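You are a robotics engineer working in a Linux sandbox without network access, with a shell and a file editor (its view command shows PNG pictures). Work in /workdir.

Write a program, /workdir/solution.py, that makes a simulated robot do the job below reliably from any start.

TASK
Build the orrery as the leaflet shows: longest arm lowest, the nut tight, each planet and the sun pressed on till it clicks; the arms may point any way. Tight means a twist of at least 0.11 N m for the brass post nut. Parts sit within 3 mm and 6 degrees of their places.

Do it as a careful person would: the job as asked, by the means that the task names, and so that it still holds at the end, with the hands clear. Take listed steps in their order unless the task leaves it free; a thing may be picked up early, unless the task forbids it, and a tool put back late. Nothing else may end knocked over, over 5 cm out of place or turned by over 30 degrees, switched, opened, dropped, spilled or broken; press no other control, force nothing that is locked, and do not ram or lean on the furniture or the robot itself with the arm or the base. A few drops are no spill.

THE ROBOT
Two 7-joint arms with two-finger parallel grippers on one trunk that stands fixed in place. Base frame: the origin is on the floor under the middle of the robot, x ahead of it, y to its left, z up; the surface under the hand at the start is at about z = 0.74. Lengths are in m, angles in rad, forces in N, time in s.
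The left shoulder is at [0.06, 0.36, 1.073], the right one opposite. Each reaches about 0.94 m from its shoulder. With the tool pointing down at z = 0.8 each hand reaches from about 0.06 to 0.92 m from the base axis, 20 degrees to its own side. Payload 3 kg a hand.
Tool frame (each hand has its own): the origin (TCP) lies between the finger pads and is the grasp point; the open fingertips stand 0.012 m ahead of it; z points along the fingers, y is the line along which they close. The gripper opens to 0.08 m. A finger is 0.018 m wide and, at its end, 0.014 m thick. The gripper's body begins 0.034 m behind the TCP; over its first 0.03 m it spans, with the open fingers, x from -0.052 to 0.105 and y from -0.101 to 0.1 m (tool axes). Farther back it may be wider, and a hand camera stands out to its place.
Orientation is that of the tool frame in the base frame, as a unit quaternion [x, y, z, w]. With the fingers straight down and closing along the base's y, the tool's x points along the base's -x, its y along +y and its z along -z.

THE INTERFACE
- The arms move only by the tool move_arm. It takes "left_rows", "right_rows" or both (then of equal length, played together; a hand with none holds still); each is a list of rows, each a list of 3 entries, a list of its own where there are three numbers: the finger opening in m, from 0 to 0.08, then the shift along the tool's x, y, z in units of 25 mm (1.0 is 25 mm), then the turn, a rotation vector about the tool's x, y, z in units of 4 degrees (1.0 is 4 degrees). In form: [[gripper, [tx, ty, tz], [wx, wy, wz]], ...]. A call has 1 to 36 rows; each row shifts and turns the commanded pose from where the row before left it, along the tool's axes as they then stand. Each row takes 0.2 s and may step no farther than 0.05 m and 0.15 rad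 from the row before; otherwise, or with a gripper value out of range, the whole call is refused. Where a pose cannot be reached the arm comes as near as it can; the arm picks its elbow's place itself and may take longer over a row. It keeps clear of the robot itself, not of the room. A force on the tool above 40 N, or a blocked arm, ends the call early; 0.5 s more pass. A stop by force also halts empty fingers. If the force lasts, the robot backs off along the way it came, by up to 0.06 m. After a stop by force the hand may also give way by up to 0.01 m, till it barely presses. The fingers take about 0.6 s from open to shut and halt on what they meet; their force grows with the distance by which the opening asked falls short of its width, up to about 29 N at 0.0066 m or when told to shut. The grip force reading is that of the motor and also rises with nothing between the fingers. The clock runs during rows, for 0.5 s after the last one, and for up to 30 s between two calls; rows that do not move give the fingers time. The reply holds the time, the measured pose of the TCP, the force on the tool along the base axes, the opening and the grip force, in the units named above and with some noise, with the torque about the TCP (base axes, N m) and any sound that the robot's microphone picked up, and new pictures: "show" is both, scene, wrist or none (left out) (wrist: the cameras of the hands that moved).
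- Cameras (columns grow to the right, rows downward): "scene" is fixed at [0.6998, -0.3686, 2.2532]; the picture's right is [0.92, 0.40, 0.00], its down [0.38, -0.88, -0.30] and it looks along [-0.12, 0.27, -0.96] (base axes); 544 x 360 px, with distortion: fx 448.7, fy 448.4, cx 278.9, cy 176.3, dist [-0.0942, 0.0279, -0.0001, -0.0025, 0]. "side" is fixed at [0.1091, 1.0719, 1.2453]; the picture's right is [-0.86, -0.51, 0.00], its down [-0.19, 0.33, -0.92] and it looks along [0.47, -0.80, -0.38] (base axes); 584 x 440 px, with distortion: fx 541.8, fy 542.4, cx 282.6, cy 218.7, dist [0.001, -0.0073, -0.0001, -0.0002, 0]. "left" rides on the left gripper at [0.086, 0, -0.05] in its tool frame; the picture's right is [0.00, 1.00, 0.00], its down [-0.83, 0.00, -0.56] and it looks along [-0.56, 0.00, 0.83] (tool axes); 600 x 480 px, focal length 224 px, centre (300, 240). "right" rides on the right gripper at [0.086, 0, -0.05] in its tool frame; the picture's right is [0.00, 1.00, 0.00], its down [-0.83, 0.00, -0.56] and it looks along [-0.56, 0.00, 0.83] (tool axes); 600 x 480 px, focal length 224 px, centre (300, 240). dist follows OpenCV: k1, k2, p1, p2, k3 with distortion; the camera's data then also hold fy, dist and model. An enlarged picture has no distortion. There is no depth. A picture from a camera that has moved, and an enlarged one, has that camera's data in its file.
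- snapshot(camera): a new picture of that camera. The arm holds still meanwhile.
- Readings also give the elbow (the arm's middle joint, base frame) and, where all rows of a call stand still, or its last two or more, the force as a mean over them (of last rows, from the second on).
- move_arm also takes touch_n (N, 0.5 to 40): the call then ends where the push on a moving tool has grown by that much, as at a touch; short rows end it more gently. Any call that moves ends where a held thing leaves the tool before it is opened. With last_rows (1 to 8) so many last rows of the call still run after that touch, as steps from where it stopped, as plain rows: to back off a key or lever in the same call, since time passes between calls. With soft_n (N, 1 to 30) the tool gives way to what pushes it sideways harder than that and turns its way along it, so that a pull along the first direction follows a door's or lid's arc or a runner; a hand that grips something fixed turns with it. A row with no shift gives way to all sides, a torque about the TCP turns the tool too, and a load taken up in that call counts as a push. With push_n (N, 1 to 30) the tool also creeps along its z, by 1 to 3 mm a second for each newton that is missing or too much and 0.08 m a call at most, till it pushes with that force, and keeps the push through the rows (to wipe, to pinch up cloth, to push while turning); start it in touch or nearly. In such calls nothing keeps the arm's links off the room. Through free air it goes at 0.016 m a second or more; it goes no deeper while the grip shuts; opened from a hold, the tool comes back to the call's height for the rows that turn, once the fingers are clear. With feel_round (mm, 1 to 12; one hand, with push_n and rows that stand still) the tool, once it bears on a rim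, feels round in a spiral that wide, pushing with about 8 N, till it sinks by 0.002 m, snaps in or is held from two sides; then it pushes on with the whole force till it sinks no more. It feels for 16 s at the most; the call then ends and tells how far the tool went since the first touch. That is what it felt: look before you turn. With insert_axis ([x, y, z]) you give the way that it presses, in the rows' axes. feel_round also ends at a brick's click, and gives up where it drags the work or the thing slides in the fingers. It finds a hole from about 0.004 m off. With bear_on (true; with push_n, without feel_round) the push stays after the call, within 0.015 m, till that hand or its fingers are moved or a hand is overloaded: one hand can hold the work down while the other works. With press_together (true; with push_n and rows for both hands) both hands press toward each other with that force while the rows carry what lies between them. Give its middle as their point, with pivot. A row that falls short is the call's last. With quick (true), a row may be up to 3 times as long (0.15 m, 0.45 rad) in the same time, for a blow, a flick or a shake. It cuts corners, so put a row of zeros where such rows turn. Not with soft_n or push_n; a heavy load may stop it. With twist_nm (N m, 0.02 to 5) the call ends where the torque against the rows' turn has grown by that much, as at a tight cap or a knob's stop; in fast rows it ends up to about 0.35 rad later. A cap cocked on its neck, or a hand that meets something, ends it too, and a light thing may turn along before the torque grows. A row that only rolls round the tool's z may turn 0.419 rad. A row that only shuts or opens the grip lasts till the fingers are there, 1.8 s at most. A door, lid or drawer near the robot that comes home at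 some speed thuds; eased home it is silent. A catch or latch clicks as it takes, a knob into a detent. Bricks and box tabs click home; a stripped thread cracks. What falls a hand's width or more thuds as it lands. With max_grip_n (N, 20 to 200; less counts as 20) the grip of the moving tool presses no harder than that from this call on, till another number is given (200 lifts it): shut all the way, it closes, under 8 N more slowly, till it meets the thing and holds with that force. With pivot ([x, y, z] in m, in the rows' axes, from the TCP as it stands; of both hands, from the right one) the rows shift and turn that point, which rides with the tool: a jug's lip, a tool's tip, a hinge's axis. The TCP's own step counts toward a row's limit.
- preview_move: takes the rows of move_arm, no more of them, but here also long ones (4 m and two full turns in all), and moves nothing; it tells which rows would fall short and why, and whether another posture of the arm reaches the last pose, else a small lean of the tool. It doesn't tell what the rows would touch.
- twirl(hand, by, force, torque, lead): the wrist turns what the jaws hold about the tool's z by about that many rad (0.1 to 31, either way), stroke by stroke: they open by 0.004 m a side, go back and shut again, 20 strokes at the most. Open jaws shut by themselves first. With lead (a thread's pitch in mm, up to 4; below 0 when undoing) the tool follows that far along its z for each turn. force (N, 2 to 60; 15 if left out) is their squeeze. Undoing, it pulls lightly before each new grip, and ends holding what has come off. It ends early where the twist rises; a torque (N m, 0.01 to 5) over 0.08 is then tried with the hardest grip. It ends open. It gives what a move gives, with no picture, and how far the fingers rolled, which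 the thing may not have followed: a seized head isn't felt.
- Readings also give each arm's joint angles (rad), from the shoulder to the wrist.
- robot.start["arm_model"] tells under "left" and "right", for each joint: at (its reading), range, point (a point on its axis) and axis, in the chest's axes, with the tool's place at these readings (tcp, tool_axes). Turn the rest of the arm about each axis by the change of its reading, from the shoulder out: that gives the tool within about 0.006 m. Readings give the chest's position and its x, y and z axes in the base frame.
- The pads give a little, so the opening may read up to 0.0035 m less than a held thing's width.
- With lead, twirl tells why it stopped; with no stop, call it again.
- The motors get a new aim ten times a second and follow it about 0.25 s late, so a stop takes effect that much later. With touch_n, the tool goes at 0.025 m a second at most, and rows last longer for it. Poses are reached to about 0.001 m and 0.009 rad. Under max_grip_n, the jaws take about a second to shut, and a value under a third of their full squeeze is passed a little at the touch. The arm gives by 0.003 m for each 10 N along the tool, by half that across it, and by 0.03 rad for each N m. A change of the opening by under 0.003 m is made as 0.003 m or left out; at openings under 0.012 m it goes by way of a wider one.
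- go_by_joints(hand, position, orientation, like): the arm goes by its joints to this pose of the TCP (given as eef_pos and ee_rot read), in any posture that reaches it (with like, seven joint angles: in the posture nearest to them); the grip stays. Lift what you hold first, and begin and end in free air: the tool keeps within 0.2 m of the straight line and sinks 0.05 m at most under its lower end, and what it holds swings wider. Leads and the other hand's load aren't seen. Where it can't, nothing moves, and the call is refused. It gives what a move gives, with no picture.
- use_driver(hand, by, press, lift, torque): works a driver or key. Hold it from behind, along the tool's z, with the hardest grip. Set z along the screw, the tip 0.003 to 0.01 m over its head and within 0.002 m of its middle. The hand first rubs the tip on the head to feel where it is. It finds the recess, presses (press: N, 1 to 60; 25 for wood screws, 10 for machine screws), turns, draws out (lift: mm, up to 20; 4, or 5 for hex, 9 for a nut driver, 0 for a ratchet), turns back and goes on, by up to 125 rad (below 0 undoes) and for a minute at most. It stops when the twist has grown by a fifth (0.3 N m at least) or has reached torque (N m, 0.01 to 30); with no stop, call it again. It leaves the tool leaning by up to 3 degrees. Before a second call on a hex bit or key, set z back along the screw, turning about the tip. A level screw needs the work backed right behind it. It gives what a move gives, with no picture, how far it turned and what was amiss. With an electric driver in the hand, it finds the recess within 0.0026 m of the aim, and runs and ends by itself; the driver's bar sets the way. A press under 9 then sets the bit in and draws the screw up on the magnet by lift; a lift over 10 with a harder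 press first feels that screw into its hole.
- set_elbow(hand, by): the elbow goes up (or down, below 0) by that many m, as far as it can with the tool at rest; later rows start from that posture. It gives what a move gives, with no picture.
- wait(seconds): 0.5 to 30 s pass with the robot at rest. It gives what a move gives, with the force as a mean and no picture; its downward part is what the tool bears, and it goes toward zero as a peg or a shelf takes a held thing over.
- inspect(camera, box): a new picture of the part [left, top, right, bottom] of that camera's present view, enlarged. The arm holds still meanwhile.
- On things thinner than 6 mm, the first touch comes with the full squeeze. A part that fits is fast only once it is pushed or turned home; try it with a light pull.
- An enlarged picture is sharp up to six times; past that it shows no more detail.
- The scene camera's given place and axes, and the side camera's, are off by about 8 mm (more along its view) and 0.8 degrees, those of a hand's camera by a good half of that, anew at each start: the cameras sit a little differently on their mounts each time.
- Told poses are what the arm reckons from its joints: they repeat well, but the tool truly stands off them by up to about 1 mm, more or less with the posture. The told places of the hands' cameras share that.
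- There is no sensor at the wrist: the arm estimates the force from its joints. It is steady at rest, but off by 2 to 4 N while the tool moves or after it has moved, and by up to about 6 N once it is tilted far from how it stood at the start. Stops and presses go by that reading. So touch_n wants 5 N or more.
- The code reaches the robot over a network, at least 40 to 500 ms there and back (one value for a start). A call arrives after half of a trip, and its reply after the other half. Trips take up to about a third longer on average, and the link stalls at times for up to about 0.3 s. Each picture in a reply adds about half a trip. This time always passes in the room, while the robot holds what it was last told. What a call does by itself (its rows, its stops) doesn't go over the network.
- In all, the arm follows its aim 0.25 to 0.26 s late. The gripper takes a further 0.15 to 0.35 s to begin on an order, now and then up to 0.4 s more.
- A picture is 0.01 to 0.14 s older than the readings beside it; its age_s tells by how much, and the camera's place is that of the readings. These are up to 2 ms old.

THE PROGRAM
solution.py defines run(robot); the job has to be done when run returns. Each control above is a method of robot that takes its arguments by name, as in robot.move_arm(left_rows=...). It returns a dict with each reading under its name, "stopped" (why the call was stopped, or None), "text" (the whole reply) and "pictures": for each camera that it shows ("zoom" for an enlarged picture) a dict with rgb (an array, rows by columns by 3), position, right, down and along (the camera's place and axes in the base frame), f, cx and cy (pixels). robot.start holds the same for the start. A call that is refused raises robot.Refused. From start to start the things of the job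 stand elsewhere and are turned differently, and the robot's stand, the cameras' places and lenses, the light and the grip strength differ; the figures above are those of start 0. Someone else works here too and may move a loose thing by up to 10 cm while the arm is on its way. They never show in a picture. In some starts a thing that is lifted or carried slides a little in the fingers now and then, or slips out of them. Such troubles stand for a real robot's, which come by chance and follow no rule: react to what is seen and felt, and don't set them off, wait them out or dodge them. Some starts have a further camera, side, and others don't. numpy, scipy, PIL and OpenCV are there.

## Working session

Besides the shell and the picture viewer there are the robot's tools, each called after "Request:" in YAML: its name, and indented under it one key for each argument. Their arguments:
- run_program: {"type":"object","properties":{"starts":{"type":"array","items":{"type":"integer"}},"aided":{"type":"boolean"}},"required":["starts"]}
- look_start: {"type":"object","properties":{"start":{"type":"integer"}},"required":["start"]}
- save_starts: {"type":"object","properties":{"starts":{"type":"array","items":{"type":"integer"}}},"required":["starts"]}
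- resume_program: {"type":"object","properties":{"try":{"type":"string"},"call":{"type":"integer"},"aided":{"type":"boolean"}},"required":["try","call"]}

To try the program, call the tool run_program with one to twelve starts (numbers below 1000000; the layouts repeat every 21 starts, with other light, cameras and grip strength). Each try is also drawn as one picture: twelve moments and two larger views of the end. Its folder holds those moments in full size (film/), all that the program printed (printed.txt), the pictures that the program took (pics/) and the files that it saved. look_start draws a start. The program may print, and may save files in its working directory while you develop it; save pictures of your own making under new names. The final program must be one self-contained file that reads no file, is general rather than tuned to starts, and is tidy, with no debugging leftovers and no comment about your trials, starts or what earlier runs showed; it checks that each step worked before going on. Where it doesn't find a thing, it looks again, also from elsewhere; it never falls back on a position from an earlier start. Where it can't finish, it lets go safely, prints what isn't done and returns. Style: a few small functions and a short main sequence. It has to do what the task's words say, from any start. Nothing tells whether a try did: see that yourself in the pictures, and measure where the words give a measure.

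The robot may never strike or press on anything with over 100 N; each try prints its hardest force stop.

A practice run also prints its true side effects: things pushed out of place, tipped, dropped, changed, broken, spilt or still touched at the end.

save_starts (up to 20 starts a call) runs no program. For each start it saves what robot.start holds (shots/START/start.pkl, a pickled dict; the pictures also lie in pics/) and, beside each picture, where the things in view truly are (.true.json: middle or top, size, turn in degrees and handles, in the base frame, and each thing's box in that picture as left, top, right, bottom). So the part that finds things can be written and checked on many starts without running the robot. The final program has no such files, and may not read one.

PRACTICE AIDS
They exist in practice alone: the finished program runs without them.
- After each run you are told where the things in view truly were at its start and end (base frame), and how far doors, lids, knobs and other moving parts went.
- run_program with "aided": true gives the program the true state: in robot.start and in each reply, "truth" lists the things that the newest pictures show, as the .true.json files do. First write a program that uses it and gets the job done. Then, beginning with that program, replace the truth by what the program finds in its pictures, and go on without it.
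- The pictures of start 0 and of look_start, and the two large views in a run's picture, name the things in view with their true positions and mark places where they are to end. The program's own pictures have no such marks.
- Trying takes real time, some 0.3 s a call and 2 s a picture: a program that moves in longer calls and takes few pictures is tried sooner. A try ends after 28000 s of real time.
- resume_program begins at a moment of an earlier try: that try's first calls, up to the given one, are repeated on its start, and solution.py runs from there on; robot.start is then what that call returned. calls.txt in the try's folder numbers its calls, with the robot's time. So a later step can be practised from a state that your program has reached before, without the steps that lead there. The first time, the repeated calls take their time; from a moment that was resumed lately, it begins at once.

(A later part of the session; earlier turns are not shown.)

```bash
cd /workdir && cat src/60_planning.py
```

```text
# ---------------------------------------------------------------- planning

def handle(part):
    """Where the fingers take a part, in its own frame, and how wide it is there."""
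    if part.kind == "arm":
        return part.solids[-1].centre, 2 * part.solids[-1].half[0]
    return 0.021 * UP * (part.kind == "nut"), 2 * part.bounds.half[0]


def handles(part):
    """The handle, then the other places at which a nut or an arm can be taken; each with whether that is end to end."""
    point, width = handle(part)
    others = [(height * UP, width, False) for height in (0.011, 0.03, 0.002) if part.kind == "nut"]
    if part.kind == "arm":
        others = [(point - down * UP, 0.006, False) for down in np.arange(0.018, point[2] - 0.014, 0.014)]
        others.append((part.solids[0].centre, HUB_HEIGHT, True))
    return [(point, width, False), *others]


def pinched(part, poses, opening):
    """How wide the part is in the path of the closing fingers, in each of the tool's poses."""
    beads = part.beads[norm(carried(part.pose, part.beads[:, :3]) - place(poses[0]), axis=1) < 0.05]
    x, y, z, r = np.moveaxis(beads_at(inv(poses) @ part.pose, beads), -1, 0)
    met = (abs(x) < 0.009 + 0.7 * r) & (z < 0.0116 + 0.7 * r) & (abs(y) - r < opening / 2)
    return 2 * ((abs(y) + r) * met).max(-1)


def grips(world, part, point, width, endwise, opening, fine):
    """Tool poses in which the fingers can close on that point of the part without scraping the floor, and their costs."""
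    centre, bar, pole = carried(part.pose, point), part.pose[:3, 0], axis(part.pose)
    yaws, pitches = grid(np.arange(0, 360, 5 if fine else 15), np.arange(-63, 46, 9) if fine else np.arange(-33, 34, 11))
    R = tool(yaws + heading(pole if abs(pole[2]) < 0.7 else bar), pitches)
    if part.kind not in ("planet", "sun"):
        along = (R[..., 1] @ pole)[:, None] * pole
        square = unit(along if endwise else R[..., 1] - along)
        R = (swing(R[..., 1], square) @ R)[angle(R[..., 1], square) < 14.5]
    k, aside = grid(np.arange(len(R)), np.linspace(-0.006, 0.006, 7) if fine else [0])
    R, centres = R[k], centre + aside[:, None] * R[k, :, 0]
    across = np.linspace(width / 2, opening / 2 + 0.016, 4)
    tips = carried(pose(centres, R), np.column_stack(grid([-0.009, 0.009], [*across, *-across], [0.0116])))
    lift = np.maximum((world.floor(tips) + 0.0013 - tips[..., 2]).max(1), 0.0025)
    poses = pose(centres + lift[:, None] * UP, R)
    (x, y, z), (beside, _, ahead) = (pole @ R).T, carried(inv(poses), centre).T
    costs = abs(np.degrees(np.arctan2(-x, -z)) - LEANS[part.kind]) / 20 + 6 * abs(y) + lift / 0.005 + abs(aside) / 0.002
    if part.kind == "arm":
        costs += (90 - abs(90 - angle(R[..., 1], bar))) / 15
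    good = np.flatnonzero((abs(beside) < 0.007) & (ahead < 0.0105))
    good = good[pinched(part, poses[good], opening) < width + 0.002] if len(good) else good
    return poses[good], costs[good] + 300 * norm(point - handle(part)[0])


def way_out(world, part):
    """The shortest slide that takes the part from under the arms on the post, nil as a rule; None if there is none."""
    others = [thing for thing in world.things() if thing is not part]
    arms, rises = [t for t in others if t.kind == "arm" and t.fitted], np.arange(0.008, 0.13, 0.005)[:, None] * UP
    lengths, ways = grid([0.02, 0.04, 0.06, 0.09, 0.13], YAWS)
    for slide in [np.zeros(3), *lengths[:, None] * toward(ways)]:
        if gaps_at(shifted(part.pose, slide + rises), part.beads, arms).min() > 0.002 + 0.004 * slide.any():
            along = shifted(part.pose, np.linspace(0 * slide, slide, 26) + SKIM * UP)
            if not slide.any() or gaps_at(along, part.beads, others).min() > 0.0005:
                return slide
    return None


def picks(world, part, things, fine=False):
    """The ways to pick the part up from among the things, as hand, pose and opening; the best first."""
    found, others, slide = [], [thing for thing in things if thing is not part], way_out(world, part)
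    if slide is None:
        return []
    for grip, (spare, penalty) in product(handles(part)[:None if fine else 1], [(0.016, 0), (0.009, 2)][fine:]):
        opening = grip[1] + spare
        poses, costs = grips(world, part, *grip, opening, fine)
        margin = gaps_at(shifted(poses, 0.005 * UP), gripper(round(1000 * opening)).beads, others, 0.006)
        costs = costs + penalty + (0.006 - margin) / 0.001 + world.jitter(len(costs))
        best = np.argsort(np.where(margin > 0, costs, np.inf))[:min(400, (margin > 0).sum())]
        for rank, hand in enumerate(world.nearest_hands(place(part.pose)) if len(best) else []):
            gaps = hand.check_way(poses[best], HOVER * UP, opening, things + hand.other.parked, 0.0003)[1]
            for start, way in ((SKIM * UP, slide), (SKIM * UP + slide, HOVER * UP)) * int(slide.any()):
                gaps = np.minimum(gaps, hand.check_way(shifted(poses[best], start), way, opening, others, 0.0003)[1])
            found += [(costs[k] + 0.3 * rank, hand, poses[k], opening) for k in best[gaps > 0.0003]]
    return [choice[1:] for choice in sorted(found, key=lambda choice: choice[0])]


def choose_pick(world, part, plans):
    """The best way to pick the part up that lets the first plan work, or else the next; None if there is none."""
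    for fine in (False, True):
        choices = picks(world, part, world.things(), fine)
        for plan in plans:
            tried = set()
            for hand, T, opening in choices:
                grasp = inv(T) @ part.pose
                sort = hand, *np.round(6 * axes(grasp)[:, 0 if part.kind == "arm" else 2]), round(6 * grasp[0, 2])
                if sort not in tried and len(tried) < 24 and plan(world, hand, part, grasp):
                    return hand, T, opening
                tried.add(sort)
    return None


def strokes(world, part, way):
    """The ways in which shut fingers can push the part that way, as hand, first pose and last pose; the best first."""
    others, middle = [thing for thing in world.things() if thing is not part], carried(part.pose, part.solids[0].centre)
    turned, pitches, lows, back = grid(YAWS[::3], [-58, -44, -22, 0, 22, 44], [0.002, 0.011, 0.024], [0.016, 0.024, 0.034])
    R = tool(heading(way) + turned, pitches)
    heights = TABLE_Z + lows + abs(R[:, 2]) @ [0.009, 0, 0.0116]
    middles = pose(middle * [1, 1, 0] + heights[:, None] * UP, R)
    starts = shifted(middles, -(part.solids[0].half[0] + back)[:, None] * unit(way))
    ends = shifted(middles, way - (part.solids[0].half[0] + 0.012) * unit(way))
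    found = []
    for hand in world.hands:
        gaps = np.minimum(hand.check_way(starts, HOVER * UP, 0, world.things() + hand.other.parked, 0.001)[1],
                          hand.check_way(ends, place(starts) - place(ends), 0, others, 0.001)[1])
        good = (gaps > 0.001) & (gaps_at(middles, gripper(0).beads, [part]) < -0.002)
        costs = 100 * lows + abs(pitches) / 40 + angle(R[..., 1], way) % 90 / 45 + 0.002 / np.maximum(gaps, 1e-4)
        found += [(costs[k] + world.jitter(1)[0], hand, starts[k], ends[k]) for k in np.flatnonzero(good)]
    return [stroke[1:] for stroke in sorted(found, key=lambda stroke: stroke[0])]


def plan_nudge(world, part):
    """The stroke that pushes the part to where there are the most ways to pick it up; None if there is none."""
    others, options = [thing for thing in world.things() if thing is not part], []
    fixed = [thing for thing in others if thing.fitted or thing.name not in ORDER]
    for way in toward(YAWS[::2] + 15 * (world.setbacks % 2)):
        path = shifted(part.pose, np.arange(0.005, 0.036, 0.005)[:, None] * way + 0.003 * UP)
        free = np.cumprod((gaps_at(path, part.beads, fixed) > -0.002) & (place(path)[:, 0] > world.corner[0] + 0.03)).sum()
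        for stroke in strokes(world, part, 0.005 * free * way)[:1] if free > 2 else []:
            options.append((len(picks(world, part.at(path[free - 1]), others)) + 3 * world.random.random(), stroke))
    return max(options, key=lambda option: option[0])[1] if options else None


def seatings(world, hand, part, grasp, things):
    """Tool poses that put the part on its seat, with their postures and costs."""
    turns = np.array([0, 5, -5, 10, -10, 18, -18]) if part.kind == "arm" else YAWS
    seats, opening = world.seat(part) @ pose(np.zeros(3), spin(turns)), handle(part)[1] + RELEASE
    goals, joint = seats @ inv(grasp), world.joint(part)
    way = (joint.depth + 0.025) * UP
    q, gaps = hand.check_way(goals, way, opening, things, 0.0015)
    gaps = np.minimum(gaps, hand.check_way(goals, -RETREAT * axis(goals), opening, things, 0.0015)[1])
    if part.kind == "arm":
        bar = part.beads[part.beads[:, 0] > 0.03]
        for rise in np.linspace(0.003 * UP, way, 12):
            gaps = np.minimum(gaps, gaps_at(shifted(seats, rise), bar, things))
    eyes, others = carried(goals, CAMERA_AT) + joint.depth * UP, [thing for thing in things if thing is not joint.base]
    hidden = sum(~in_sight(eyes, world.mouth(part) + aside, others) for aside in 0.008 * toward(YAWS[::4]))
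    costs = 0.01 / np.maximum(gaps, 1e-4) + abs(turns) / 3 * (part.kind == "arm") + 0.5 * hidden + world.jitter(len(gaps))
    return goals[gaps > 0.0015], q[gaps > 0.0015], costs[gaps > 0.0015]


def holds(world, helper, arm, things):
    """Tool poses in which the helper can take the arm by its rod, with their postures and costs; the best first."""
    yaws, pitches, depths = grid(YAWS, [-100, -90, -82, 35, 45], [0.024, 0.032])
    poses = pose(carried(arm.pose, socket_top(arm) - depths[:, None] * UP), swing(UP, axis(arm.pose)) @ tool(yaws, pitches))
    q, gaps = helper.check_way(poses, -RETREAT * axis(poses), ROD_OPENING, things, 0.002)
    others = [thing for thing in things if thing is not arm]
    margin = gaps_at(poses, gripper(round(1000 * ROD_OPENING)).beads, others)
    costs = 0.01 / np.maximum(np.minimum(margin, 3 * gaps), 1e-4) + 0.5 * (pitches > 0) + world.jitter(len(gaps))
    order = [k for k in np.argsort(costs) if gaps[k] > 0.002]
    return list(zip(poses[order], q[order], costs[order]))


def plan_watched(world, hand, part, grasp):
    """The tool's best pose with the part on its seat that the other hand's camera can watch, and no hold; else None."""
    things = [thing for thing in world.things() if thing is not part]
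    goals, q, costs = seatings(world, hand, part, grasp, things)
    for k in np.argsort(costs + abs(q - hand.joints).max(1) / 4)[:6]:
        both = things + hand.body(q[k], handle(part)[1] + RELEASE)
        for _ in hand.other.viewpoints(world.mouth(part), 25, 0.2, both, unlike=carried(goals[k], CAMERA_AT)):
            return goals[k], None
    return None


def plan_steadied(world, hand, part, grasp):
    """The best pair of a planet's seating and the other hand's hold on its arm, both cameras seeing the socket; else None."""
    things, width, plans = [thing for thing in world.things() if thing is not part], handle(part)[1], []
    goals, _, costs = seatings(world, hand, part, grasp, things)
    mouth, eyes = world.mouth(part) + 0.004 * UP, carried(goals, CAMERA_AT) + 0.011 * UP
    for hold, posture, cost in holds(world, hand.other, world.joint(part).base, things)[:30] if len(goals) else []:
        helper, (eye, near) = hand.other.body(posture, ROD_OPENING), carried(hold, [CAMERA_AT - RETREAT * UP, CAMERA_AT])
        helper.append(helper[1].at(hold @ pose(-RETREAT * UP)))
        gaps = hand.check_way(goals, 0.035 * UP, width + RELEASE, helper, 0.005)[1]
        for k in np.flatnonzero(gaps > 0.005):
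            over, apart = shifted(goals[k], 0.011 * UP), abs(90 - angle(eye - mouth, eyes[k] - mouth))
            both = [*things, helper[-1], gripper(round(1000 * width)).at(over), part.at(shifted(world.seat(part), 0.011 * UP))]
            *seen, seen_near = in_sight(np.array([eye, eyes[k], near]), mouth, both, 0.004)
            if apart < 55 and all(seen):
                plans.append((cost + costs[k] + 0.02 / gaps[k] + (apart / 35) ** 2 - 2 * seen_near, goals[k], hold))
        if len(plans) > 20:
            break
    return min(plans, key=lambda plan: plan[0])[1:] if plans else None


def fit_plans(part, attempt):
    """How the part may be put on: a planet with its arm steadied, later also without, the sooner the shorter that is."""
    if part.kind != "planet":
        return [plan_watched]
    return [plan_steadied] + [plan_watched] * (attempt >= (1 if PLANETS[part.name][1] < 0.1 else 4))


def free_spots(world, part):
    """Level places, within both hands' reach if may be, that lie far from all else and from the orrery to be."""
    spots = world.corner + np.column_stack(grid(np.arange(0.07, 0.37, 0.03), np.arange(0.2, 1.15, 0.03), [0]))
    spots[:, 2] = world.floor(spots)
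    level = (world.floor(spots[:, None] + 0.035 * toward(YAWS)) == spots[:, 2:]).all(1)
    things = [t for t in world.things() + world.ghosts() if t is not part and t.kind not in ("room", "tray")]
    things += [Thing("posts", "tray", tray.solids[1:], tray.pose) for tray in world.props[:2]]
    columns = spots[:, None] + np.arange(0.01, 0.17, 0.02)[:, None] * UP
    room = clearance(np.concatenate([columns, 0 * columns[..., :1]], 2), things, 0.12)
    costs = 0.2 / np.maximum(room, 1e-3) + 4 * np.maximum(abs(spots[:, 1]) - 0.2, 0) + world.jitter(len(room))
    return spots[level][np.argsort(costs[level])[:14]]


def plan_rest(world, hand, part, grasp):
    """A tool pose that sets the part down on a free spot, as upright as it can rest; None if there is none."""
    pitches, opening = np.arange(-75, 61, 1.5), handle(part)[1] + RELEASE
    leans, load = pose(np.zeros(3), tool(0 * pitches, pitches)), beads_at(grasp, part.beads)
    part_low, hand_low = ((beads_at(leans, beads) @ [0, 0, 1, -1]).min(1) for beads in (load, gripper(round(1000 * opening)).beads))
    height = np.maximum(0.0005 - part_low, 0.0025 - hand_low)
    ups, resting = axes(leans @ grasp)[:, 2, None], np.array([R[2] for R, _ in rests(part)])
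    tilts = angle(resting, UP)
    off = angle(ups, resting) if part.kind == "arm" else abs(angle(ups, UP) - tilts)
    topples = (off > 4 + tilts / 8) & (part.kind == "arm")
    costs = (off + 0.3 * tilts + 500 * topples).min(1) + 1000 * (height + part_low > 0.005)
    things = [thing for thing in world.things() if thing is not part]
    spots = free_spots(world, part)
    for k in np.argsort(costs)[:24:4]:
        spot, yaws = grid(np.arange(len(spots)), YAWS)
        goals = pose(spots[spot] + height[k] * UP, tool(yaws, pitches[k] + 0 * yaws))
        q, gaps = hand.check_way(goals, HOVER * UP, opening, things + hand.other.parked, 0.0005)
        gaps = np.minimum(gaps, hand.check(shifted(goals, -RETREAT * axis(goals)), opening, things)[1])
        beads = beads_at(goals, load)
        level = np.ptp(world.floor(beads[..., :3]), axis=1) == 0
        clear = clearance(beads + [0, 0, 0.008, 0], things + world.ghosts(), 0.008) > 0.006
        good = np.flatnonzero((gaps > 0.0005) & level & clear)
        if len(good) and costs[k] < 500:
            return goals[good[(spot / 3 + abs(q - hand.joints).max(1))[good].argmin()]], None
    return None
```

```bash
cd /workdir && cat src/70_steps.py src/90_main.py
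```

```text
# ---------------------------------------------------------------- taking and setting down

def pick(world, hand, part, goal, opening):
    """Comes down over the part, takes it, draws it from under the arms if need be, and lifts it."""
    width, slide = pinched(part, goal[None], opening)[0], way_out(world, part)
    hand.other.park()
    hand.grip(opening)
    hand.travel(shifted(goal, HOVER * UP))
    hand.move(goal, touch_n=9)
    if place(hand.pose)[2] < place(goal)[2] + 0.003:
        hand.grip(0)
    if not max(width - 0.007, 0.002) < hand.width < width + 0.004:
        hand.grip(opening)
        hand.move(shifted(goal, HOVER * UP))
        raise Failed(f"the fingers did not get the {part.name}")
    grasp = inv(hand.pose) @ part.pose
    hand.held, hand.grasp, part.clicked = part, shifted(grasp, -place(inv(hand.pose) @ goal) * [0, 1, 0]), False
    on_post = norm(place(part.pose)[:2] - place(world.stand.pose)[:2]) < 0.008
    rise = max(HOVER, on_post * (TABLE_Z + POST_HEIGHT + 0.01 - place(part.pose)[2]))
    for step in [SKIM * UP, slide] * int(slide.any()) + [rise * UP]:
        if hand.move(shifted(hand.aim, step), touch_n=12):
            hand.move(shifted(hand.aim, (place(goal) - place(hand.aim)) * UP), touch_n=9)
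            hand.let_go()
            raise Failed(f"the {part.name} is caught")


def nudge(world, part):
    """Pushes a part on the table a little way into the open, with shut fingers."""
    plan = place(part.pose)[2] < TABLE_Z + 0.04 and plan_nudge(world, part)
    if not plan:
        raise NoWay(f"no hand gets at the {part.name}")
    hand, start, end = plan
    hand.other.park()
    hand.grip(0)
    hand.travel(shifted(start, HOVER * UP))
    if not hand.move(start, touch_n=9):
        hand.move(end, 0.015, touch_n=9)
        hand.move(start, 0.04)
    hand.move(shifted(start, HOVER * UP))
    part.pose = shifted(part.pose, 0.015 * unit(place(end) - place(start)))


def fetch(world, part, plans):
    """Finds the part and picks it up so that one of the plans works; gives the hand."""
    for _ in range(4):
        find(world, part)
        choice = choose_pick(world, part, plans)
        if choice:
            pick(world, choice[0], part, *choice[1:])
            return choice[0]
        nudge(world, part)
    raise NoWay(f"no hand can pick up the {part.name}")


def lay_down(world, hand):
    """Sets the held part down on a free spot."""
    hand.other.park()
    plan = plan_rest(world, hand, hand.held, hand.grasp)
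    if not plan:
        raise NoWay(f"there is no place to set the {hand.held.name} down")
    hand.travel(shifted(plan[0], HOVER * UP))
    hand.move(plan[0], touch_n=9)
    hand.let_go()


def clear_site(world):
    """Moves aside the loose parts that the arms to come would shut in or knock against."""
    for part in (world.parts[name] for name in ORDER):
        ghosts, built = world.ghosts(part), [t for t in world.things() if t.kind == "room" or t.fitted]
        if part.fitted or part.pose is None or not ghosts:
            continue
        gap = gaps_at(shifted(part.pose, np.arange(0, 0.13, 0.005)[:, None] * UP), part.beads, ghosts, 0.12).min()
        if gap < 0.008 or gap < 0.12 and not picks(world, part, built + ghosts):
            with suppress(NoWay):
                lay_down(world, fetch(world, part, [plan_rest]))
                find(world, part)


# ---------------------------------------------------------------- putting together

def show_hole(world, hand):
    """Looks at the held sun from three sides till its hole is seen; if it is not, it lies under a finger."""
    sun = hand.held
    for yaw, pitch in ((0, None), (90, -90), (-90, 0)):
        if pitch is not None:
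            x, y, z, turned = grid([0.2, 0.12], [0.2, 0.1, 0.3], [0.2, 0.25, 0.3], [0, 15, -15])
            poses = pose(np.column_stack([world.corner[0] + x, hand.sign * y, TABLE_Z + z]), tool(hand.sign * yaw + turned, pitch + 0 * z))
            hand.other.park()
            hand.travel_to_one(poses, 0.02)
            hand.other.face(place(sun.pose), 10, 0.17, yaw=90 * hand.sign)
        T = find_hole(sun, (hand if pitch is None else hand.other).look(place(sun.pose), 0.08))
        if T is not None:
            hand.grasp = pose(place(hand.grasp), axes(inv(hand.pose) @ T))
            return
    hand.grasp = pose(place(hand.grasp), spin(90, [1, 0, 0]))


def find_held(part, views, others):
    """The held part's pose: about as it was thought to be, unless one turned in the fingers fits clearly better."""
    if part.kind == "planet":
        midway = shifted(part.pose, -place(inv(views[0].tool) @ part.pose)[1] * views[0].tool[:3, 1])
        return find_peg(part.at(midway), views, others, held=True)[0]
    grip, evidence = handle(part)[0], Evidence(part, views, others)
    swings = [spin(np.arange(-180, 180, 6) * (part.kind != "sun"), views[0].tool[:3, 1])]
    swings += [spin(np.arange(-15, 15, 0.7), part.pose[:3, 1])] * (part.kind == "arm")
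    seeds = [pose(carried(part.pose, grip) - R @ axes(part.pose) @ grip, R @ axes(part.pose)) for R in swings]
    fits = []
    for T, bonus in ((part.pose, 0.05), (best_fit(part, views, evidence, [part.pose[None], *seeds], grip, others)[0], 0)):
        T = locate(Patch(part.at(T), np.zeros(3), spread=(2, 2, 2)), views, others, 2)
        T, mark = polish(Patch(part.at(T), grip), views, evidence, others, 0.001)
        fits.append((mark + bonus, T))
    return max(fits, key=lambda fit: fit[0])[1]


def find_both(world, part, base, views, others):
    """Finds the held part and what it goes onto, making the cameras agree on the clearer one; gives the latter's match."""
    if base.thing is not world.stand:
        match = register(base, views, others + [part], world.anchor)
        part.pose = find_held(part, views, others + [base.thing])
        return match
    part.pose = find_held(part, views, others + [base.thing])
    register(Patch(part, np.zeros(3), 0.05, (2, 2, 2, 0.5, 0.5, 0.5)), views, others + [base.thing], part.pose)
    base.thing.pose = locate(replace(base, thing=base.thing.at(world.anchor)), views, others + [part], 1)
    return refine([base], views, others + [part], 0.0005)[1]


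def watch(world, hand, afresh=False):
    """Measures the held part and what it goes onto with both hands' cameras, afresh or from what they last showed."""
    part, joint, doubt = hand.held, world.joint(hand.held), 1 if afresh else 0.4
    mouth = carried(joint.seat, joint.tip + joint.depth * UP)
    middle = (carried(joint.base.pose, mouth) + carried(part.pose, joint.tip)) / 2
    views = [eye.look(middle, 0.045 + max(2 * handle(part)[1], 0.03)) for eye in (hand, hand.other)]
    part.pose, others, told = views[0].tool @ hand.grasp, world.covers(part, joint.base), views[1].eye
    spread = [2, 2, 2, 2, 2, 0.1] if part.kind in ("planet", "ring") else [2.5, 2.5, 1.8, 0.1, 0.1, 0.1]
    base, held = Patch(joint.base, mouth, 0.06, doubt * np.array(spread)), Patch(part, handle(part)[0], spread=[2 * doubt ** 2] * 6)
    if not afresh:
        views[1].eye = told + world.skew
        joint.base.pose = locate(base, views, others + [part])
    elif find_both(world, part, base, views, others) < 0.3:
        raise Failed(f"the {joint.base.name} is not where it was")
    for slack in (0.001, 0.0005):
        (part.pose, joint.base.pose), match = refine([held, base], views, others + [part, joint.base], slack, 0.001 * doubt ** 2)
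    hand.grasp, world.skew = inv(views[0].tool) @ part.pose, views[1].eye - told
    if match < 0.35:
        raise Failed(f"the {part.name} cannot be made out in the fingers")


def offset(world, part):
    """The part's seat, turned as the part is; how far its leading point is from its place, and how far it leans."""
    seat, tip = world.seat(part), world.joint(part).tip
    seat = pose(place(seat), swing(axis(part.pose), axis(seat)) @ axes(part.pose))
    return seat, carried(inv(seat), carried(part.pose, tip)) - tip, angle(axis(part.pose), axis(seat))


def line_up(world, hand, bias=np.zeros(3)):
    """Brings the held part to just over what it goes onto; gives the tool's pose with the part on its seat.

    It comes from above and from one side each time, so that the joints' friction always acts alike."""
    part, depth = hand.held, world.joint(hand.held).depth
    aside = 0.002 * unit(np.cross(place(hand.pose) - hand.linkage.points[0], UP))
    for k in range(8):
        seat, miss, lean = offset(world, part)
        if norm((miss - bias)[:2]) < 0.0003 + 0.00006 * k and lean < 2 + 0.3 * k and miss[2] < depth + 0.005:
            return shifted(hand.aim, -miss[2] * axis(seat))
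        aim = bias + 0.35 * (miss - bias) * [1, 1, 0] * (k > 0 and norm((miss - bias)[:2]) < 0.0012)
        high, low = (seat @ pose(aim + (depth + gap) * UP) @ inv(part.pose) @ hand.aim for gap in (0.011, 0.0022))
        things = [thing for thing in hand.obstacles() if thing is not world.joint(part).base]
        if lean > 25 or hand.check(np.array([high, low]), hand.width, things)[1].min() < -0.002:
            raise NoWay(f"the {part.name} has turned too far in the fingers")
        hand.move(shifted(high, aside), 0.04)
        hand.move(low, 0.012)
        watch(world, hand, afresh=k == 4)
    raise Failed(f"the {part.name} cannot be lined up")


def lower(world, hand, height):
    """Lowers the held part to that height over its seat and sees that it got there; gives the tool's pose on the seat."""
    part = hand.held
    for bias in np.array([[0.5, 0, 0], [1, 0, 0], [0.3, 0.6, 0], [0.3, -0.6, 0]]) / 1000:
        home = line_up(world, hand, bias * (part.kind == "arm"))
        over, goal = hand.aim, shifted(home, height * UP)
        hand.move(goal, 0.015, touch_n=9)
        watch(world, hand, afresh=True)
        if abs(offset(world, part)[1][2] - height) < 0.003 and place(hand.pose)[2] < place(goal)[2] + 0.002:
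            return home
        hand.move(shifted(over, 0.006 * UP), 0.03)
        watch(world, hand, afresh=True)
    raise Failed(f"the {part.name} does not slide on")


def slide_on(world, hand):
    """Slides an arm down the post, first past the shoulder below the thread, where its hub may catch."""
    home = lower(world, hand, world.joint(hand.held).depth - (POST_HEIGHT - SHOULDER_HEIGHT) - 0.008)
    hand.move(shifted(home, -0.008 * socket_top(hand.held)[0] * UP), touch_n=10)


def set_on(world, hand):
    """Lowers the nut onto the start of the thread, or the ring to just over Saturn's flange."""
    lower(world, hand, 0.008 if hand.held.kind == "nut" else 0.001)


def press_on(world, hand):
    """Presses the sun or a planet on till it clicks, giving way to the side; harder after each setback."""
    part, home = hand.held, line_up(world, hand)
    up, rest, world.told = axis(world.seat(part)), hand.force, ""
    most = min((20 if part.kind == "planet" else 27) + 5 * world.setbacks, 32)
    for height in np.arange(world.joint(part).depth, -0.02, -0.0015):
        hand.move(shifted(home, height * up), 0.012)
        part.clicked, push = "snap" in world.told, (hand.force - rest) @ up
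        if part.clicked:
            return hand.move(home, 0.02)
        if push > most:
            break
        home = shifted(home, 0.0001 * (hand.force - rest - push * up) * (push > 4))
    raise Failed(f"the {part.name} did not click")


def face_rod(world, helper, arm, hold):
    """Brings the helper's open fingers before the arm's rod; gives the pose in which they are round it."""
    within = inv(arm.pose) @ hold
    helper.grip(ROD_OPENING)
    helper.travel(shifted(hold, -RETREAT * axis(hold)))
    measure_arm(world, arm, [helper.look(carried(arm.pose, socket_top(arm) - 0.03 * UP), 0.13)], 12)
    return arm.pose @ within


def steady(world, hand, hold):
    """Lines the planet up, then has the other hand take its arm by the rod, so that it cannot give way."""
    helper = hand.other
    line_up(world, hand)
    for back in (0.02, 0):
        helper.move(shifted(hold, -back * axis(hold)), 0.03)
    helper.grip(0)
    if not 0.002 < helper.width < 0.012:
        raise Failed(f"the fingers did not get the {hand.held.name} arm")
    watch(world, hand)


def put_on(world, hand, goal, hold):
    """Carries the held part to the orrery and puts it on, while the other hand watches or steadies the arm."""
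    part, joint, helper = hand.held, world.joint(hand.held), hand.other
    above = shifted(goal, (joint.depth + 0.022) * UP)
    mouth = world.mouth(part)
    if hold is None:
        helper.park()
        hand.travel(above)
        helper.face(mouth, 25, 0.2, hand.body(hand.linkage.solve(goal[None])[0][0]), unlike=carried(goal, CAMERA_AT))
    else:
        if norm((place(hand.pose) - mouth)[:2]) < 0.25:
            hand.park()
        hold = face_rod(world, helper, joint.base, hold)
        hand.travel(above)
    try:
        world.anchor = joint.base.pose
        watch(world, hand, afresh=True)
        if hold is not None:
            steady(world, hand, hold)
        {"arm": slide_on, "nut": set_on, "ring": set_on}.get(part.kind, press_on)(world, hand)
        hand.let_go()
    except Failed:
        hand.move(shifted(hand.aim, (place(above) - place(hand.aim))[2] * UP), 0.03)
        raise
    finally:
        if hold is not None and norm(place(helper.aim) - place(hold)) < 0.03:
            helper.let_go()


def tighten(world, nut):
    """Takes the nut from straight above and turns it down till it is tight."""
    point = carried(nut.pose, (NUT_HEIGHT - 0.002) * UP)
    poses, opening = pose(point, tool(YAWS)), handle(nut)[1] + 0.008
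    options = [(gap + 0.001 * world.jitter(1)[0] - 0.002 * abs(q[6]), hand, T) for hand in world.hands
               for T, q, gap in zip(poses, *hand.check_way(poses, HOVER * UP, opening, world.things(), 0.001)) if gap > 0.001]
    if not options:
        raise NoWay("no hand gets at the nut")
    _, hand, goal = max(options, key=lambda option: option[0])
    hand.other.park()
    hand.grip(opening)
    hand.travel(shifted(goal, 0.035 * UP))
    (nut.pose,), _ = refine([Patch(nut, NUT_HEIGHT * UP, spread=(2, 2, 0.1, 0.5, 0.5, 0.1))], [hand.look(point, 0.08)], world.covers(nut), 0.003)
    goal = pose(carried(nut.pose, (NUT_HEIGHT - 0.002) * UP), axes(goal))
    hand.move(shifted(goal, 0.02 * UP), 0.04)
    hand.move(goal, 0.015, touch_n=9)
    tight = 0
    for _ in range(6):
        if tight < 2:
            world.told = ""
            hand.call("twirl", hand=hand.side, by=20, force=20, torque=TORQUE, lead=1.5)
            tight += "rose to the torque" in world.told
    hand.aim = hand.pose
    hand.grip(opening)
    hand.move(shifted(hand.aim, HOVER * UP), 0.05)
    if tight < 2:
        raise Failed("the nut did not come tight")


def height_over_seat(world, part):
    """Looks from two sides how high the part stands over its seat; infinite where it is not there or not in line."""
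    joint = world.joint(part)
    views = two_looks(world, carried(world.seat(part), part.bounds.centre), 2 * norm(part.bounds.half) + 0.06, 25, 35)
    others = world.covers(part, joint.base)
    if part.kind in ("planet", "ring"):
        base = Patch(joint.base, place(joint.seat), 0.06, (2, 2, 2, 2, 2, 0.1))
        joint.base.pose = locate(base, views, others + [part.at(world.seat(part))])
        (joint.base.pose,), _ = refine([base], views, others + [part.at(world.seat(part))], 0.0005)
    turns = spin(np.arange(-45, 46, 1.5)) @ spin(2, [0, 1, 0]) if part.kind == "arm" else np.eye(3)[None]
    rises = np.arange(0, joint.depth + 0.002, 0.002)[:, None, None] * UP
    seeds, evidence = world.seat(part) @ pose(rises, turns).reshape(-1, 4, 4), Evidence(part, views)
    count = 1 if part.kind == "planet" else None
    patch = Patch(part.at(seeds[evidence.score(seeds, count).argmax()]), np.zeros(3), spread=(1.5, 1.5, 2, 2, 2, 2))
    patch.thing.pose = locate(patch, views, others + [joint.base])
    for slack in (0.003 * (part.kind == "arm"), 0):
        (patch.thing.pose,), match = refine([patch], views, others + [joint.base], slack)
    mark = 0.5 * match + 0.7 * evidence.score(patch.thing.pose[None], count)[0] + 0.2 * part.clicked
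    if mark < LIKELY:
        return np.inf
    part.pose = patch.thing.pose
    _, miss, lean = offset(world, part)
    return miss[2] if part.clicked or norm(miss[:2]) < 0.004 and lean < (5 if part.kind == "ring" else 10) else np.inf


def seated(world, part):
    """Looks whether a part that was let go at the orrery is in its place; the nut is turned tight first."""
    if part.pose is None or norm(place(part.pose) - place(world.seat(part))) > 0.15 or place(part.pose)[2] < TABLE_Z + 0.03:
        return False
    review(world)
    height = height_over_seat(world, part)
    if height == np.inf and part.clicked:
        world.note(f"the {part.name} has clicked but is not seen in its place")
        review(world)
        height = height_over_seat(world, part)
    if part.kind == "nut" and height < 0.0105:
        tighten(world, part)
        review(world)
        if not 0.002 > height_over_seat(world, part):
            raise Failed("the nut is not down on the post")
        return True
    return height < (0.0035 if part.kind == "arm" or part.clicked else 0.0022 if part.kind == "ring" else 0.001)


# ---------------------------------------------------------------- the job

def mount(world, hand, plans):
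    """Puts the held part on, or sets it down where the next go has a better chance."""
    for _ in range(3):
        if hand.held.kind == "sun":
            show_hole(world, hand)
        plan = next(filter(None, (plan(world, hand, hand.held, hand.grasp) for plan in plans)), None)
        if not plan:
            break
        try:
            return put_on(world, hand, *plan)
        except Failed as trouble:
            if not hand.held:
                raise
            world.note(trouble)
            review(world)
    lay_down(world, hand)


def build(world, part):
    """Goes at a part till it is seen to sit on its seat."""
    world.setbacks = misses = 0
    for attempt in range(14):
        world.setbacks, plans = max(world.setbacks, attempt - 2), fit_plans(part, attempt)
        try:
            hand = next((hand for hand in world.hands if hand.held), None)
            if hand and hand.held is not part:
                lay_down(world, hand)
            elif hand:
                mount(world, hand, plans)
            elif seated(world, part):
                part.fitted = True
                return
            else:
                if part.kind == "arm":
                    clear_site(world)
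                mount(world, fetch(world, part, plans + [plan_rest]), plans)
        except Failed as trouble:
            misses += isinstance(trouble, Missing)
            if misses > 2:
                raise
            world.note(trouble)
    raise Failed(f"the {part.name} would not go on")


def withdraw(world):
    """Sets down what is still held and takes both hands clear."""
    for hand in world.hands:
        with suppress(Failed):
            if hand.held:
                lay_down(world, hand)
        with suppress(Failed):
            hand.park()


def prepare(world):
    """Takes stock, from other viewpoints again where something was not seen."""
    for _ in range(2):
        try:
            return take_stock(world)
        except Failed as trouble:
            world.note(trouble)
    take_stock(world)


def run(robot):
    world = World(robot)
    try:
        prepare(world)
        for name in ORDER:
            build(world, world.parts[name])
        print("The orrery is built.")
    except Exception as trouble:
        print(f"Stopped: {trouble}. Not done: {', '.join(name for name in ORDER if not world.parts[name].fitted)}.")
    withdraw(world)
```

```bash
cd /workdir && cat src/30_hand.py src/40_calib.py
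```

```text
# ---------------------------------------------------------------- the hands

class Linkage:
    """The joints of one arm; postures come in stacks, one to a row."""

    def __init__(self, start, side):
        model = start["arm_model"][side]
        chest, frame = np.array(start["chest position"]), np.array(start["chest axes"])
        self.zero, self.limits = np.array(model["at"]), np.array(model["range"]).T
        self.points = chest + np.array(model["point"] + [model["tcp"]]) @ frame
        self.axes = unit(np.array(model["axis"]) @ frame)
        self.tool = (np.array(model["tool_axes"]) @ frame).T
        self.sense = -np.sign(self.axes[0, 2])

    def forward(self, q):
        """The joints' points and axes, and the tool's pose."""
        R, points, pivots = np.eye(3)[None], [np.tile(self.points[0], (len(q), 1))], []
        for k, step in enumerate(turn((q - self.zero).T[..., None] * self.axes[:, None])):
            R = R @ step
            pivots.append(R @ self.axes[k])
            points.append(points[-1] + R @ (self.points[k + 1] - self.points[k]))
        return np.stack(points[:7], 1), np.stack(pivots, 1), pose(points[7], R @ self.tool)

    def solve(self, poses):
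        """Postures with the elbow upright for these poses, and how far they stay off the joints' ends."""
        bearing = np.radians(heading(place(poses) - 0.2 * axis(poses) - self.points[0]))
        twist = np.arctan2(-poses[:, 1, 0] - poses[:, 0, 1], poses[:, 1, 1] - poses[:, 0, 0])
        q = np.tile([0, 0, 0, 2.0, 0, 1.1, 0], (len(poses), 1))
        q[:, 0], q[:, 6] = -self.sense * bearing, self.sense * (twist - bearing)
        for _ in range(20):
            points, pivots, now = self.forward(q)
            miss = np.hstack([place(poses) - place(now), 0.2 * rotvec(axes(poses @ inv(now)))])
            slope = np.concatenate([np.cross(pivots, place(now)[:, None] - points), 0.2 * pivots], 2)
            slope[:, 2] = 0
            step = np.linalg.solve(slope @ slope.transpose(0, 2, 1) + 1e-4 * np.eye(7), slope @ miss[..., None])[..., 0]
            q = q + step / np.maximum(1, abs(step).max(1, keepdims=True) / 0.4)
        middle = self.limits.mean(0)
        q = (q - middle + np.pi) % (2 * np.pi) - np.pi + middle
        room = np.column_stack([q - self.limits[0], self.limits[1] - q, q[:, 3] - 0.6, 2.0 - abs(q[:, 4])]).min(1)
        return q, np.where(norm(miss, axis=1) < 0.001, room, -1)

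    def beads(self, q):
        """Balls round the links from the upper arm to the wrist, and the tool's pose."""
        points, pivots, T = self.forward(q)
        shoulder, bend, elbow, wrist = points.transpose(1, 0, 2)[1:5]
        back, side = self.sense * pivots[:, 4], -self.sense * pivots[:, 5]
        balls = [((shoulder + bend) / 2, 0.08), (bend, 0.09), (elbow, 0.11), (wrist + 0.38 * back, 0.09),
                 (wrist + 0.29 * back, 0.07), (wrist + 0.21 * back + 0.02 * side, 0.07),
                 (wrist + 0.11 * back + 0.07 * side, 0.055), (wrist + 0.07 * side, 0.07), (wrist, 0.068)]
        balls += [(place(T) - depth * axis(T), 0.06) for depth in (0.19, 0.25)]
        return np.stack([np.column_stack([centre, np.full(len(q), r)]) for centre, r in balls], 1), T


class Hand:
    """One arm with its gripper and its camera."""

    def __init__(self, robot, side, world):
        self.robot, self.side, self.world = robot, side, world
        self.sign = 1 if side == "left" else -1
        self.linkage = Linkage(robot.start, side)
        self.home = pose([0.34, 0.38 * self.sign, 1.12], tool(0))
        self.mount, self.cast = np.zeros(6), np.zeros(2)
        self.other = self.held = self.grasp = None
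        self.read(robot.start)
        self.aim, self.opening = self.pose, min(self.width, 0.08)
        self.parked = self.body(self.linkage.solve(self.home[None])[0][0])

    def read(self, reply):
        self.pose = pose(reply[self.side + "_eef_pos"], Rotation.from_quat(reply[self.side + "_ee_rot"]).as_matrix())
        self.width = reply[self.side + "_gripper_width"]
        self.joints = np.array(reply[self.side + "_joint angles"])
        self.force = np.array(reply[self.side + "_contact_force"])
        if self.held:
            self.held.pose = self.pose @ self.grasp

    def call(self, control, **arguments):
        """Works one of the robot's controls for this hand; tells why it stopped early, if it did."""
        try:
            reply = getattr(self.robot, control)(**arguments)
        except self.robot.Refused as refusal:
            self.aim = self.pose
            raise NoWay(f"the {self.side} arm: {refusal}") from None
        self.world.told += reply["text"]
        for hand in (self, self.other):
            hand.read(reply)
        if reply["stopped"] or norm(place(self.aim) - place(self.pose)) > 0.02:
            self.aim = self.pose
        for hand in (self, self.other):
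            if hand.held and (hand.width < 0.002 or hand is self and "left the tool" in (reply["stopped"] or "")):
                part, hand.held, hand.opening = hand.held, None, 0.03
                raise Dropped(f"the {part.name} has left the fingers")
        return reply["stopped"]

    def body(self, q=None, opening=None):
        """The arm and its gripper as things to keep clear of."""
        beads, T = self.linkage.beads((self.joints if q is None else q)[None])
        base = [ball(self.linkage.points[0] - depth * UP, 0.1) for depth in (0, 0.12, 0.24)]
        return [Thing("arm", "robot", [ball(b[:3], b[3]) for b in beads[0]] + base, np.eye(4)),
                gripper(round(1000 * (self.width if opening is None else opening))).at(T[0])]

    def obstacles(self):
        return [thing for thing in self.world.things() if thing is not self.held] + self.other.body()

    def check(self, poses, opening, things, load=None):
        """Postures for these poses, and by how much each is clear of the things; -1 where it is out of reach."""
        beads = gripper(round(1000 * opening)).beads
        gaps = gaps_at(poses, beads if load is None else np.vstack([beads, load]), things)
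        q, free = np.zeros((len(poses), 7)), np.flatnonzero(gaps > 0)
        if len(free):
            q[free], room = self.linkage.solve(poses[free])
            links = clearance(self.linkage.beads(q[free])[0], things)
            gaps[free] = np.where(room > 0.06, np.minimum.reduce([gaps[free], links, room / 20]), -1)
        return q, gaps

    def check_way(self, goals, way, opening, things, least):
        """Like check, but for the whole straight way from each goal back to goal + way; only those over least count."""
        q, gaps = self.check(goals, opening, things)
        for part in np.linspace(1, 0, int(norm(way, axis=-1).max() / 0.018) + 2)[:-1]:
            left = np.flatnonzero(gaps > least)
            if len(left):
                gaps[left] = np.minimum(gaps[left], self.check(shifted(goals, part * way)[left], opening, things)[1])
        return q, gaps

    def load(self):
        return beads_at(self.grasp, self.held.beads) if self.held else None

    def gaps(self, postures, things):
        """How far the arm with its load stays from each thing in these postures; and the tool's poses."""
        links, poses = self.linkage.beads(postures)
        beads = gripper(round(1000 * self.width)).beads
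        beads = beads_at(poses, np.vstack([beads, self.load()]) if self.held else beads)
        return np.minimum(clearances(beads, things), clearances(links, things)), poses

    def stops(self, goal):
        """Poses to go by, the present one and the goal first, with their postures and costs; a load is to stay over the table."""
        steps = [rise * UP for rise in (0.04, 0.09, 0.15, 0.23, 0.32)]
        steps += [0.07 * toward(a) + rise * UP for a in range(0, 360, 60) for rise in (0.01, 0.16)]
        half = pose((place(self.pose) + place(goal)) / 2 * [0.85, 1, 0] + 1.08 * UP, tool(-20 * self.sign))
        stops = np.array([self.pose, goal, half, self.home] + [shifted(end, step) for end in (self.pose, goal) for step in steps])
        q, room = self.linkage.solve(stops)
        q[0], room[0] = self.joints, 1
        costs = np.array([0, 0, 0.5, 0.5] + [0.2 + 8 * norm(step[:2]) for step in steps] * 2)
        if self.held:
            costs += 2 * (carried(stops @ self.grasp, self.held.bounds.centre)[:, 0] < self.world.corner[0] + 0.05)
        return stops, q, np.where(room > 0.03, costs, np.inf)

    def route(self, goal, barred):
        """The shortest way to the goal that keeps clear, by more the farther from both ends; as poses with postures."""
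        things, (stops, q, costs) = self.obstacles(), self.stops(goal)
        at_ends = np.minimum(self.gaps(q[:2], things)[0], 0.004)

        def clear(postures):
            gaps, poses = self.gaps(postures, things)
            gone = norm(carried(poses, CAMERA_AT * [[0], [1]]) - carried(stops[:2], CAMERA_AT * [[0], [1]])[:, None], axis=-1).max(-1)
            return (gaps > np.minimum((at_ends[..., None] + 0.15 * gone).min(1), 0.018) - 0.001).all(0)

        apart, passed = abs(q[:, None] - q).max(2), set()
        costs = np.where(clear(q), costs, np.inf) + 0.3 * apart + 3 * norm(place(stops)[:, None] - place(stops), axis=2) + 0.01
        for start, end in barred:
            costs[np.ix_(abs(q - start).max(1) < 0.4, abs(q - end).max(1) < 0.4)] = np.inf
        for _ in range(250):
            before, way = dijkstra(costs, indices=0, return_predecessors=True)[1], [1]
            if before[1] < 0:
                break
            while way[0]:
                way.insert(0, before[way[0]])
            for a, b in zip(way, way[1:]):
                if (a, b) not in passed and not clear(np.linspace(q[a], q[b], int(apart[a, b] / 0.04) + 3)).all():
                    costs[a, b] = np.inf
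                    break
                passed.add((a, b))
            else:
                return zip(stops[way[1:]], q[way[1:]])
        raise NoWay(f"the {self.side} hand finds no clear way to {np.round(place(goal), 3)}")

    def swing_to(self, goal, q):
        """Goes by the joints, in two legs where the tool would stray far from the straight line."""
        poses = self.linkage.forward(np.linspace(self.joints, q, 21))[2]
        way = place(poses)
        if way[:, 2].min() < way[[0, -1], 2].min() - 0.03 or norm(way - np.linspace(way[0], way[-1], 21), axis=1).max() > 0.15:
            self.swing_to(poses[10], (self.joints + q) / 2)
            return self.swing_to(goal, q)
        try:
            self.aim = goal
            stopped = self.call("go_by_joints", hand=self.side, position=place(goal).tolist(), like=q.tolist(),
                                orientation=Rotation.from_matrix(axes(goal)).as_quat().tolist())
        except NoWay:
            if abs(q - self.joints).max() > 0.45:
                raise
            stopped = self.move(goal, 0.06)
        if stopped:
            raise Failed(f"the {self.side} arm was stopped: {stopped}")

    def travel(self, goal):
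        """Goes through free air to the goal; by another way where the robot refuses a leg."""
        barred = []
        for _ in range(4):
            way = self.route(goal, barred)
            try:
                for stop, q in way:
                    self.swing_to(stop, q)
                return
            except NoWay:
                barred.append((self.joints, q))
        raise NoWay(f"the {self.side} arm does not go to {np.round(place(goal), 3)}")

    def travel_to_one(self, poses, margin):
        """Goes to the first of these poses that is clear by the margin and that it can get to."""
        for goal in poses[self.check(poses, self.width, self.obstacles(), self.load())[1] > margin][:5]:
            with suppress(NoWay):
                return self.travel(goal)
        raise NoWay(f"the {self.side} hand finds no room near {np.round(place(poses[0]), 3)}")

    def park(self):
        """Gets out of the other hand's way: to its home, or with a part in the fingers to low over its tray."""
        spot = place(self.world.props[self.sign < 0].pose) + [0.03, 0.05 * self.sign, 0] if self.held else place(self.home)
        if not self.held and norm(place(self.pose) - spot) > 0.02:
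            self.travel(self.home)
        if self.held and norm((place(self.pose) - spot)[:2]) > 0.02:
            heights, turned = grid(np.arange(0.07, 0.36, 0.04), [0, 45, -45, 90, -90, 180])
            self.travel_to_one(pose(spot + heights[:, None] * UP, spin(turned) @ axes(self.pose)), 0.018)

    def play(self, poses, **options):
        """Goes through the poses, in the steps that the robot resolves; tells why it stopped early, if it did."""
        rows = []
        for T in poses:
            step = inv(self.aim) @ T
            shift, twist = np.round(place(step), 4), 2 * np.round(rotvec(axes(step)) / 2, 4)
            rows.append([self.opening, (shift / 0.025).tolist(), (twist / np.radians(4)).tolist()])
            self.aim = self.aim @ pose(shift, turn(twist))
        return self.call("move_arm", **{self.side + "_rows": rows}, **options)

    def move(self, goal, speed=0.1, **options):
        """A short straight move."""
        way, twist = place(goal) - place(self.aim), rotvec(axes(goal @ inv(self.aim)))
        n = min(36, int(max(norm(way) / (0.2 * speed), norm(twist) / 0.06)) + 1)
        parts = np.arange(1, n + 1)[:, None] / n
        return self.play(pose(place(self.aim) + parts * way, turn(parts * twist) @ axes(self.aim)), **options)

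    def grip(self, opening):
        self.opening = float(np.clip(opening, 0, 0.08))
        self.play([self.aim] * 2)

    def let_go(self):
        """Opens a little and draws the fingers back."""
        self.held = None
        self.grip(max(self.width + RELEASE + 0.002, ROD_OPENING))
        self.move(shifted(self.aim, -RETREAT * axis(self.aim)), 0.06)

    def look(self, point, span):
        """A picture, enlarged so that it shows about that span round the point."""
        v = carried(inv(self.pose @ pose(CAMERA_AT, CAMERA_AXES) @ pose(self.mount[:3])), point)
        half = np.array([300, 240]) * np.clip(223.5 * span * norm(v) / v[2] ** 2 / 480, 1 / 6, 1)
        middle = np.clip([300, 240] + 223.5 * v[:2] / v[2], half, [600, 480] - half)
        box = [int(round(b)) for b in (*(middle - half), *(middle + half))]
        return View(self.robot.inspect(camera=self.side, box=box)["pictures"]["zoom"], self, point)

    def viewpoints(self, point, elevation, distance, things, yaw=None, unlike=None):
        """Poses with a clear view of the point, the best first: about as wished, or well apart from the eye unlike."""
        yaws, elevations, distances, raised = grid(YAWS, np.arange(90, 0, -10), distance * np.array([1, 1.25, 1.6]), [0, 14, 28])
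        R = tool(yaws, 55.8 - elevations + raised)
        eyes = point - distances[:, None] * (spin(yaws) @ spin(elevations, [0, 1, 0]))[..., 0]
        poses = pose(eyes - R @ CAMERA_AT, R)
        costs = abs(elevations - elevation) / 15 + 5 * (distances / distance - 1) + abs(raised - 14) / 40
        costs += norm(rotvec(axes(poses @ inv(self.pose))), axis=1) / 2 + norm(place(poses) - place(self.pose), axis=1)
        costs += self.world.jitter(len(costs))
        if yaw is not None:
            costs += angle(toward(yaws), toward(yaw)) / 15
        if unlike is not None:
            costs += np.maximum(abs(angle(eyes - point, unlike - point) - 90) - 25, 0) / 8
        for batch in np.array_split(np.argsort(costs)[:1200], 12):
            batch = batch[self.check(poses[batch], self.width, things, self.load())[1] > 0.018]
            yield from poses[batch[in_sight(eyes[batch], point, [t for t in things if t.kind != "unseen"], 0.028)][:3]]

    def face(self, point, elevation, distance, besides=(), **wishes):
        """Brings the camera to a clear view of the point."""
        for T in self.viewpoints(point, elevation, distance, [*self.obstacles(), *besides], **wishes):
            with suppress(NoWay):
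                return self.travel(T)
        raise NoWay(f"the {self.side} camera finds no clear view of {np.round(point, 3)}")


# ---------------------------------------------------------------- the cameras' mounts

def dial_rings(view, centre):
    return [(view, circle(centre, UP, radius), 1) for radius in DIAL_RINGS]


def find_dial(view, guess, reach):
    """The dial's middle as one picture shows it within reach of the guess, and how well its gold rings match."""
    glow, best = view.tone[..., :2].sum(-1), guess
    glow = np.minimum(soften(glow, 0.0011 * view.scale) - soften(glow, 0.003 * view.scale), 0.7)
    for across in (np.arange(-reach, reach, 0.002), np.arange(-0.008, 0.0081, 0.001)):
        rings = np.concatenate([curve for _, curve, _ in dial_rings(view, best)])[::2]
        layers = [np.column_stack(grid(across, across, [up])) for up in np.arange(-0.012, 0.0121, 0.004)]
        scores = [sample(glow, view.pixel(rings + shifts[:, None])).mean(1) for shifts in layers]
        best = best + np.concatenate(layers)[np.argmax(scores)]
    centre, match = fit_edges(lambda x: dial_rings(view, x), best, 0.003, (4, 3, 2), 2)
    return centre, match * view.inside(view.pixel(rings)).mean()


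def pad_edges(view, width):
    """The edges of the finger pads that the hand's own camera sees."""
    x, back, tip, edges = 0.0086, -0.0054, 0.0099, []
    for side in (1, -1):
        near, far, rim = side * (width / 2 + np.array([0.002, 0.0075, 0.0092]))
        edges += [([x, rim, back + 0.001], [x, rim, tip - 0.001]), ([x, near, tip], [x, far, tip]),
                  ([-x, near, back], [-x, far, back])]
    return [(view, carried(view.tool, np.linspace(*ends, 16)), 1) for ends in edges]


def calibrate(hand, stand):
    """Finds how the hand's camera sits on its mount, from the dial and from its own fingers."""
    dial, seen, fingers = carried(stand.pose, DIAL_HEIGHT * UP), [], []
    hand.mount = np.zeros(6)
    hand.other.park()
    for yaw, elevation in ((60, 70), (0, 60), (-60, 45), (-110, 70), (-165, 80), (-30, 80), (-90, 55), (30, 55)):
        if len(seen) < 5:
            hand.face(dial, elevation, 0.29, yaw=yaw * hand.sign)
            view = hand.look(dial, 0.24)
            centre, match = find_dial(view, dial, 0.04)
            if match > 0.6:
                seen.append((view, centre))
    if len(seen) < 4:
        raise Failed("the stand's dial is not in view")
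    for opening in (0.02, 0.07):
        hand.grip(opening)
        fingers.append((hand.look(place(hand.pose), opening + 0.05), hand.width))

    def rings(x):
        return [ring for view, _ in seen for ring in dial_rings(view.remount(x[:6]), x[6:])]

    def rings_and_pads(x):
        return rings(x) + [edge for view, width in fingers for edge in pad_edges(view.remount(x[:6]), width)]

    equations = np.vstack([np.hstack([-axes(view.told), np.eye(3)[:, :2]]) for view, _ in seen])
    x = np.linalg.lstsq(equations, np.concatenate([centre - dial[2] * UP for _, centre in seen]), rcond=None)[0]
    spread = np.array([0.005] * 3 + [0.01] * 3 + [0.003] * 2 + [0.0003])
    x, _ = fit_edges(rings, [*x[:3], 0, 0, 0, *x[3:], dial[2]], spread, (6, 4, 3), 2 * len(seen))
    x, match = fit_edges(rings_and_pads, x, spread, (16, 10, 6, 3, 2), 2 * len(seen))
    if match < 0.7:
        raise Failed(f"the {hand.side} camera could not be calibrated")
    hand.mount, stand.pose = x[:6], pose([*x[6:8], TABLE_Z])
```

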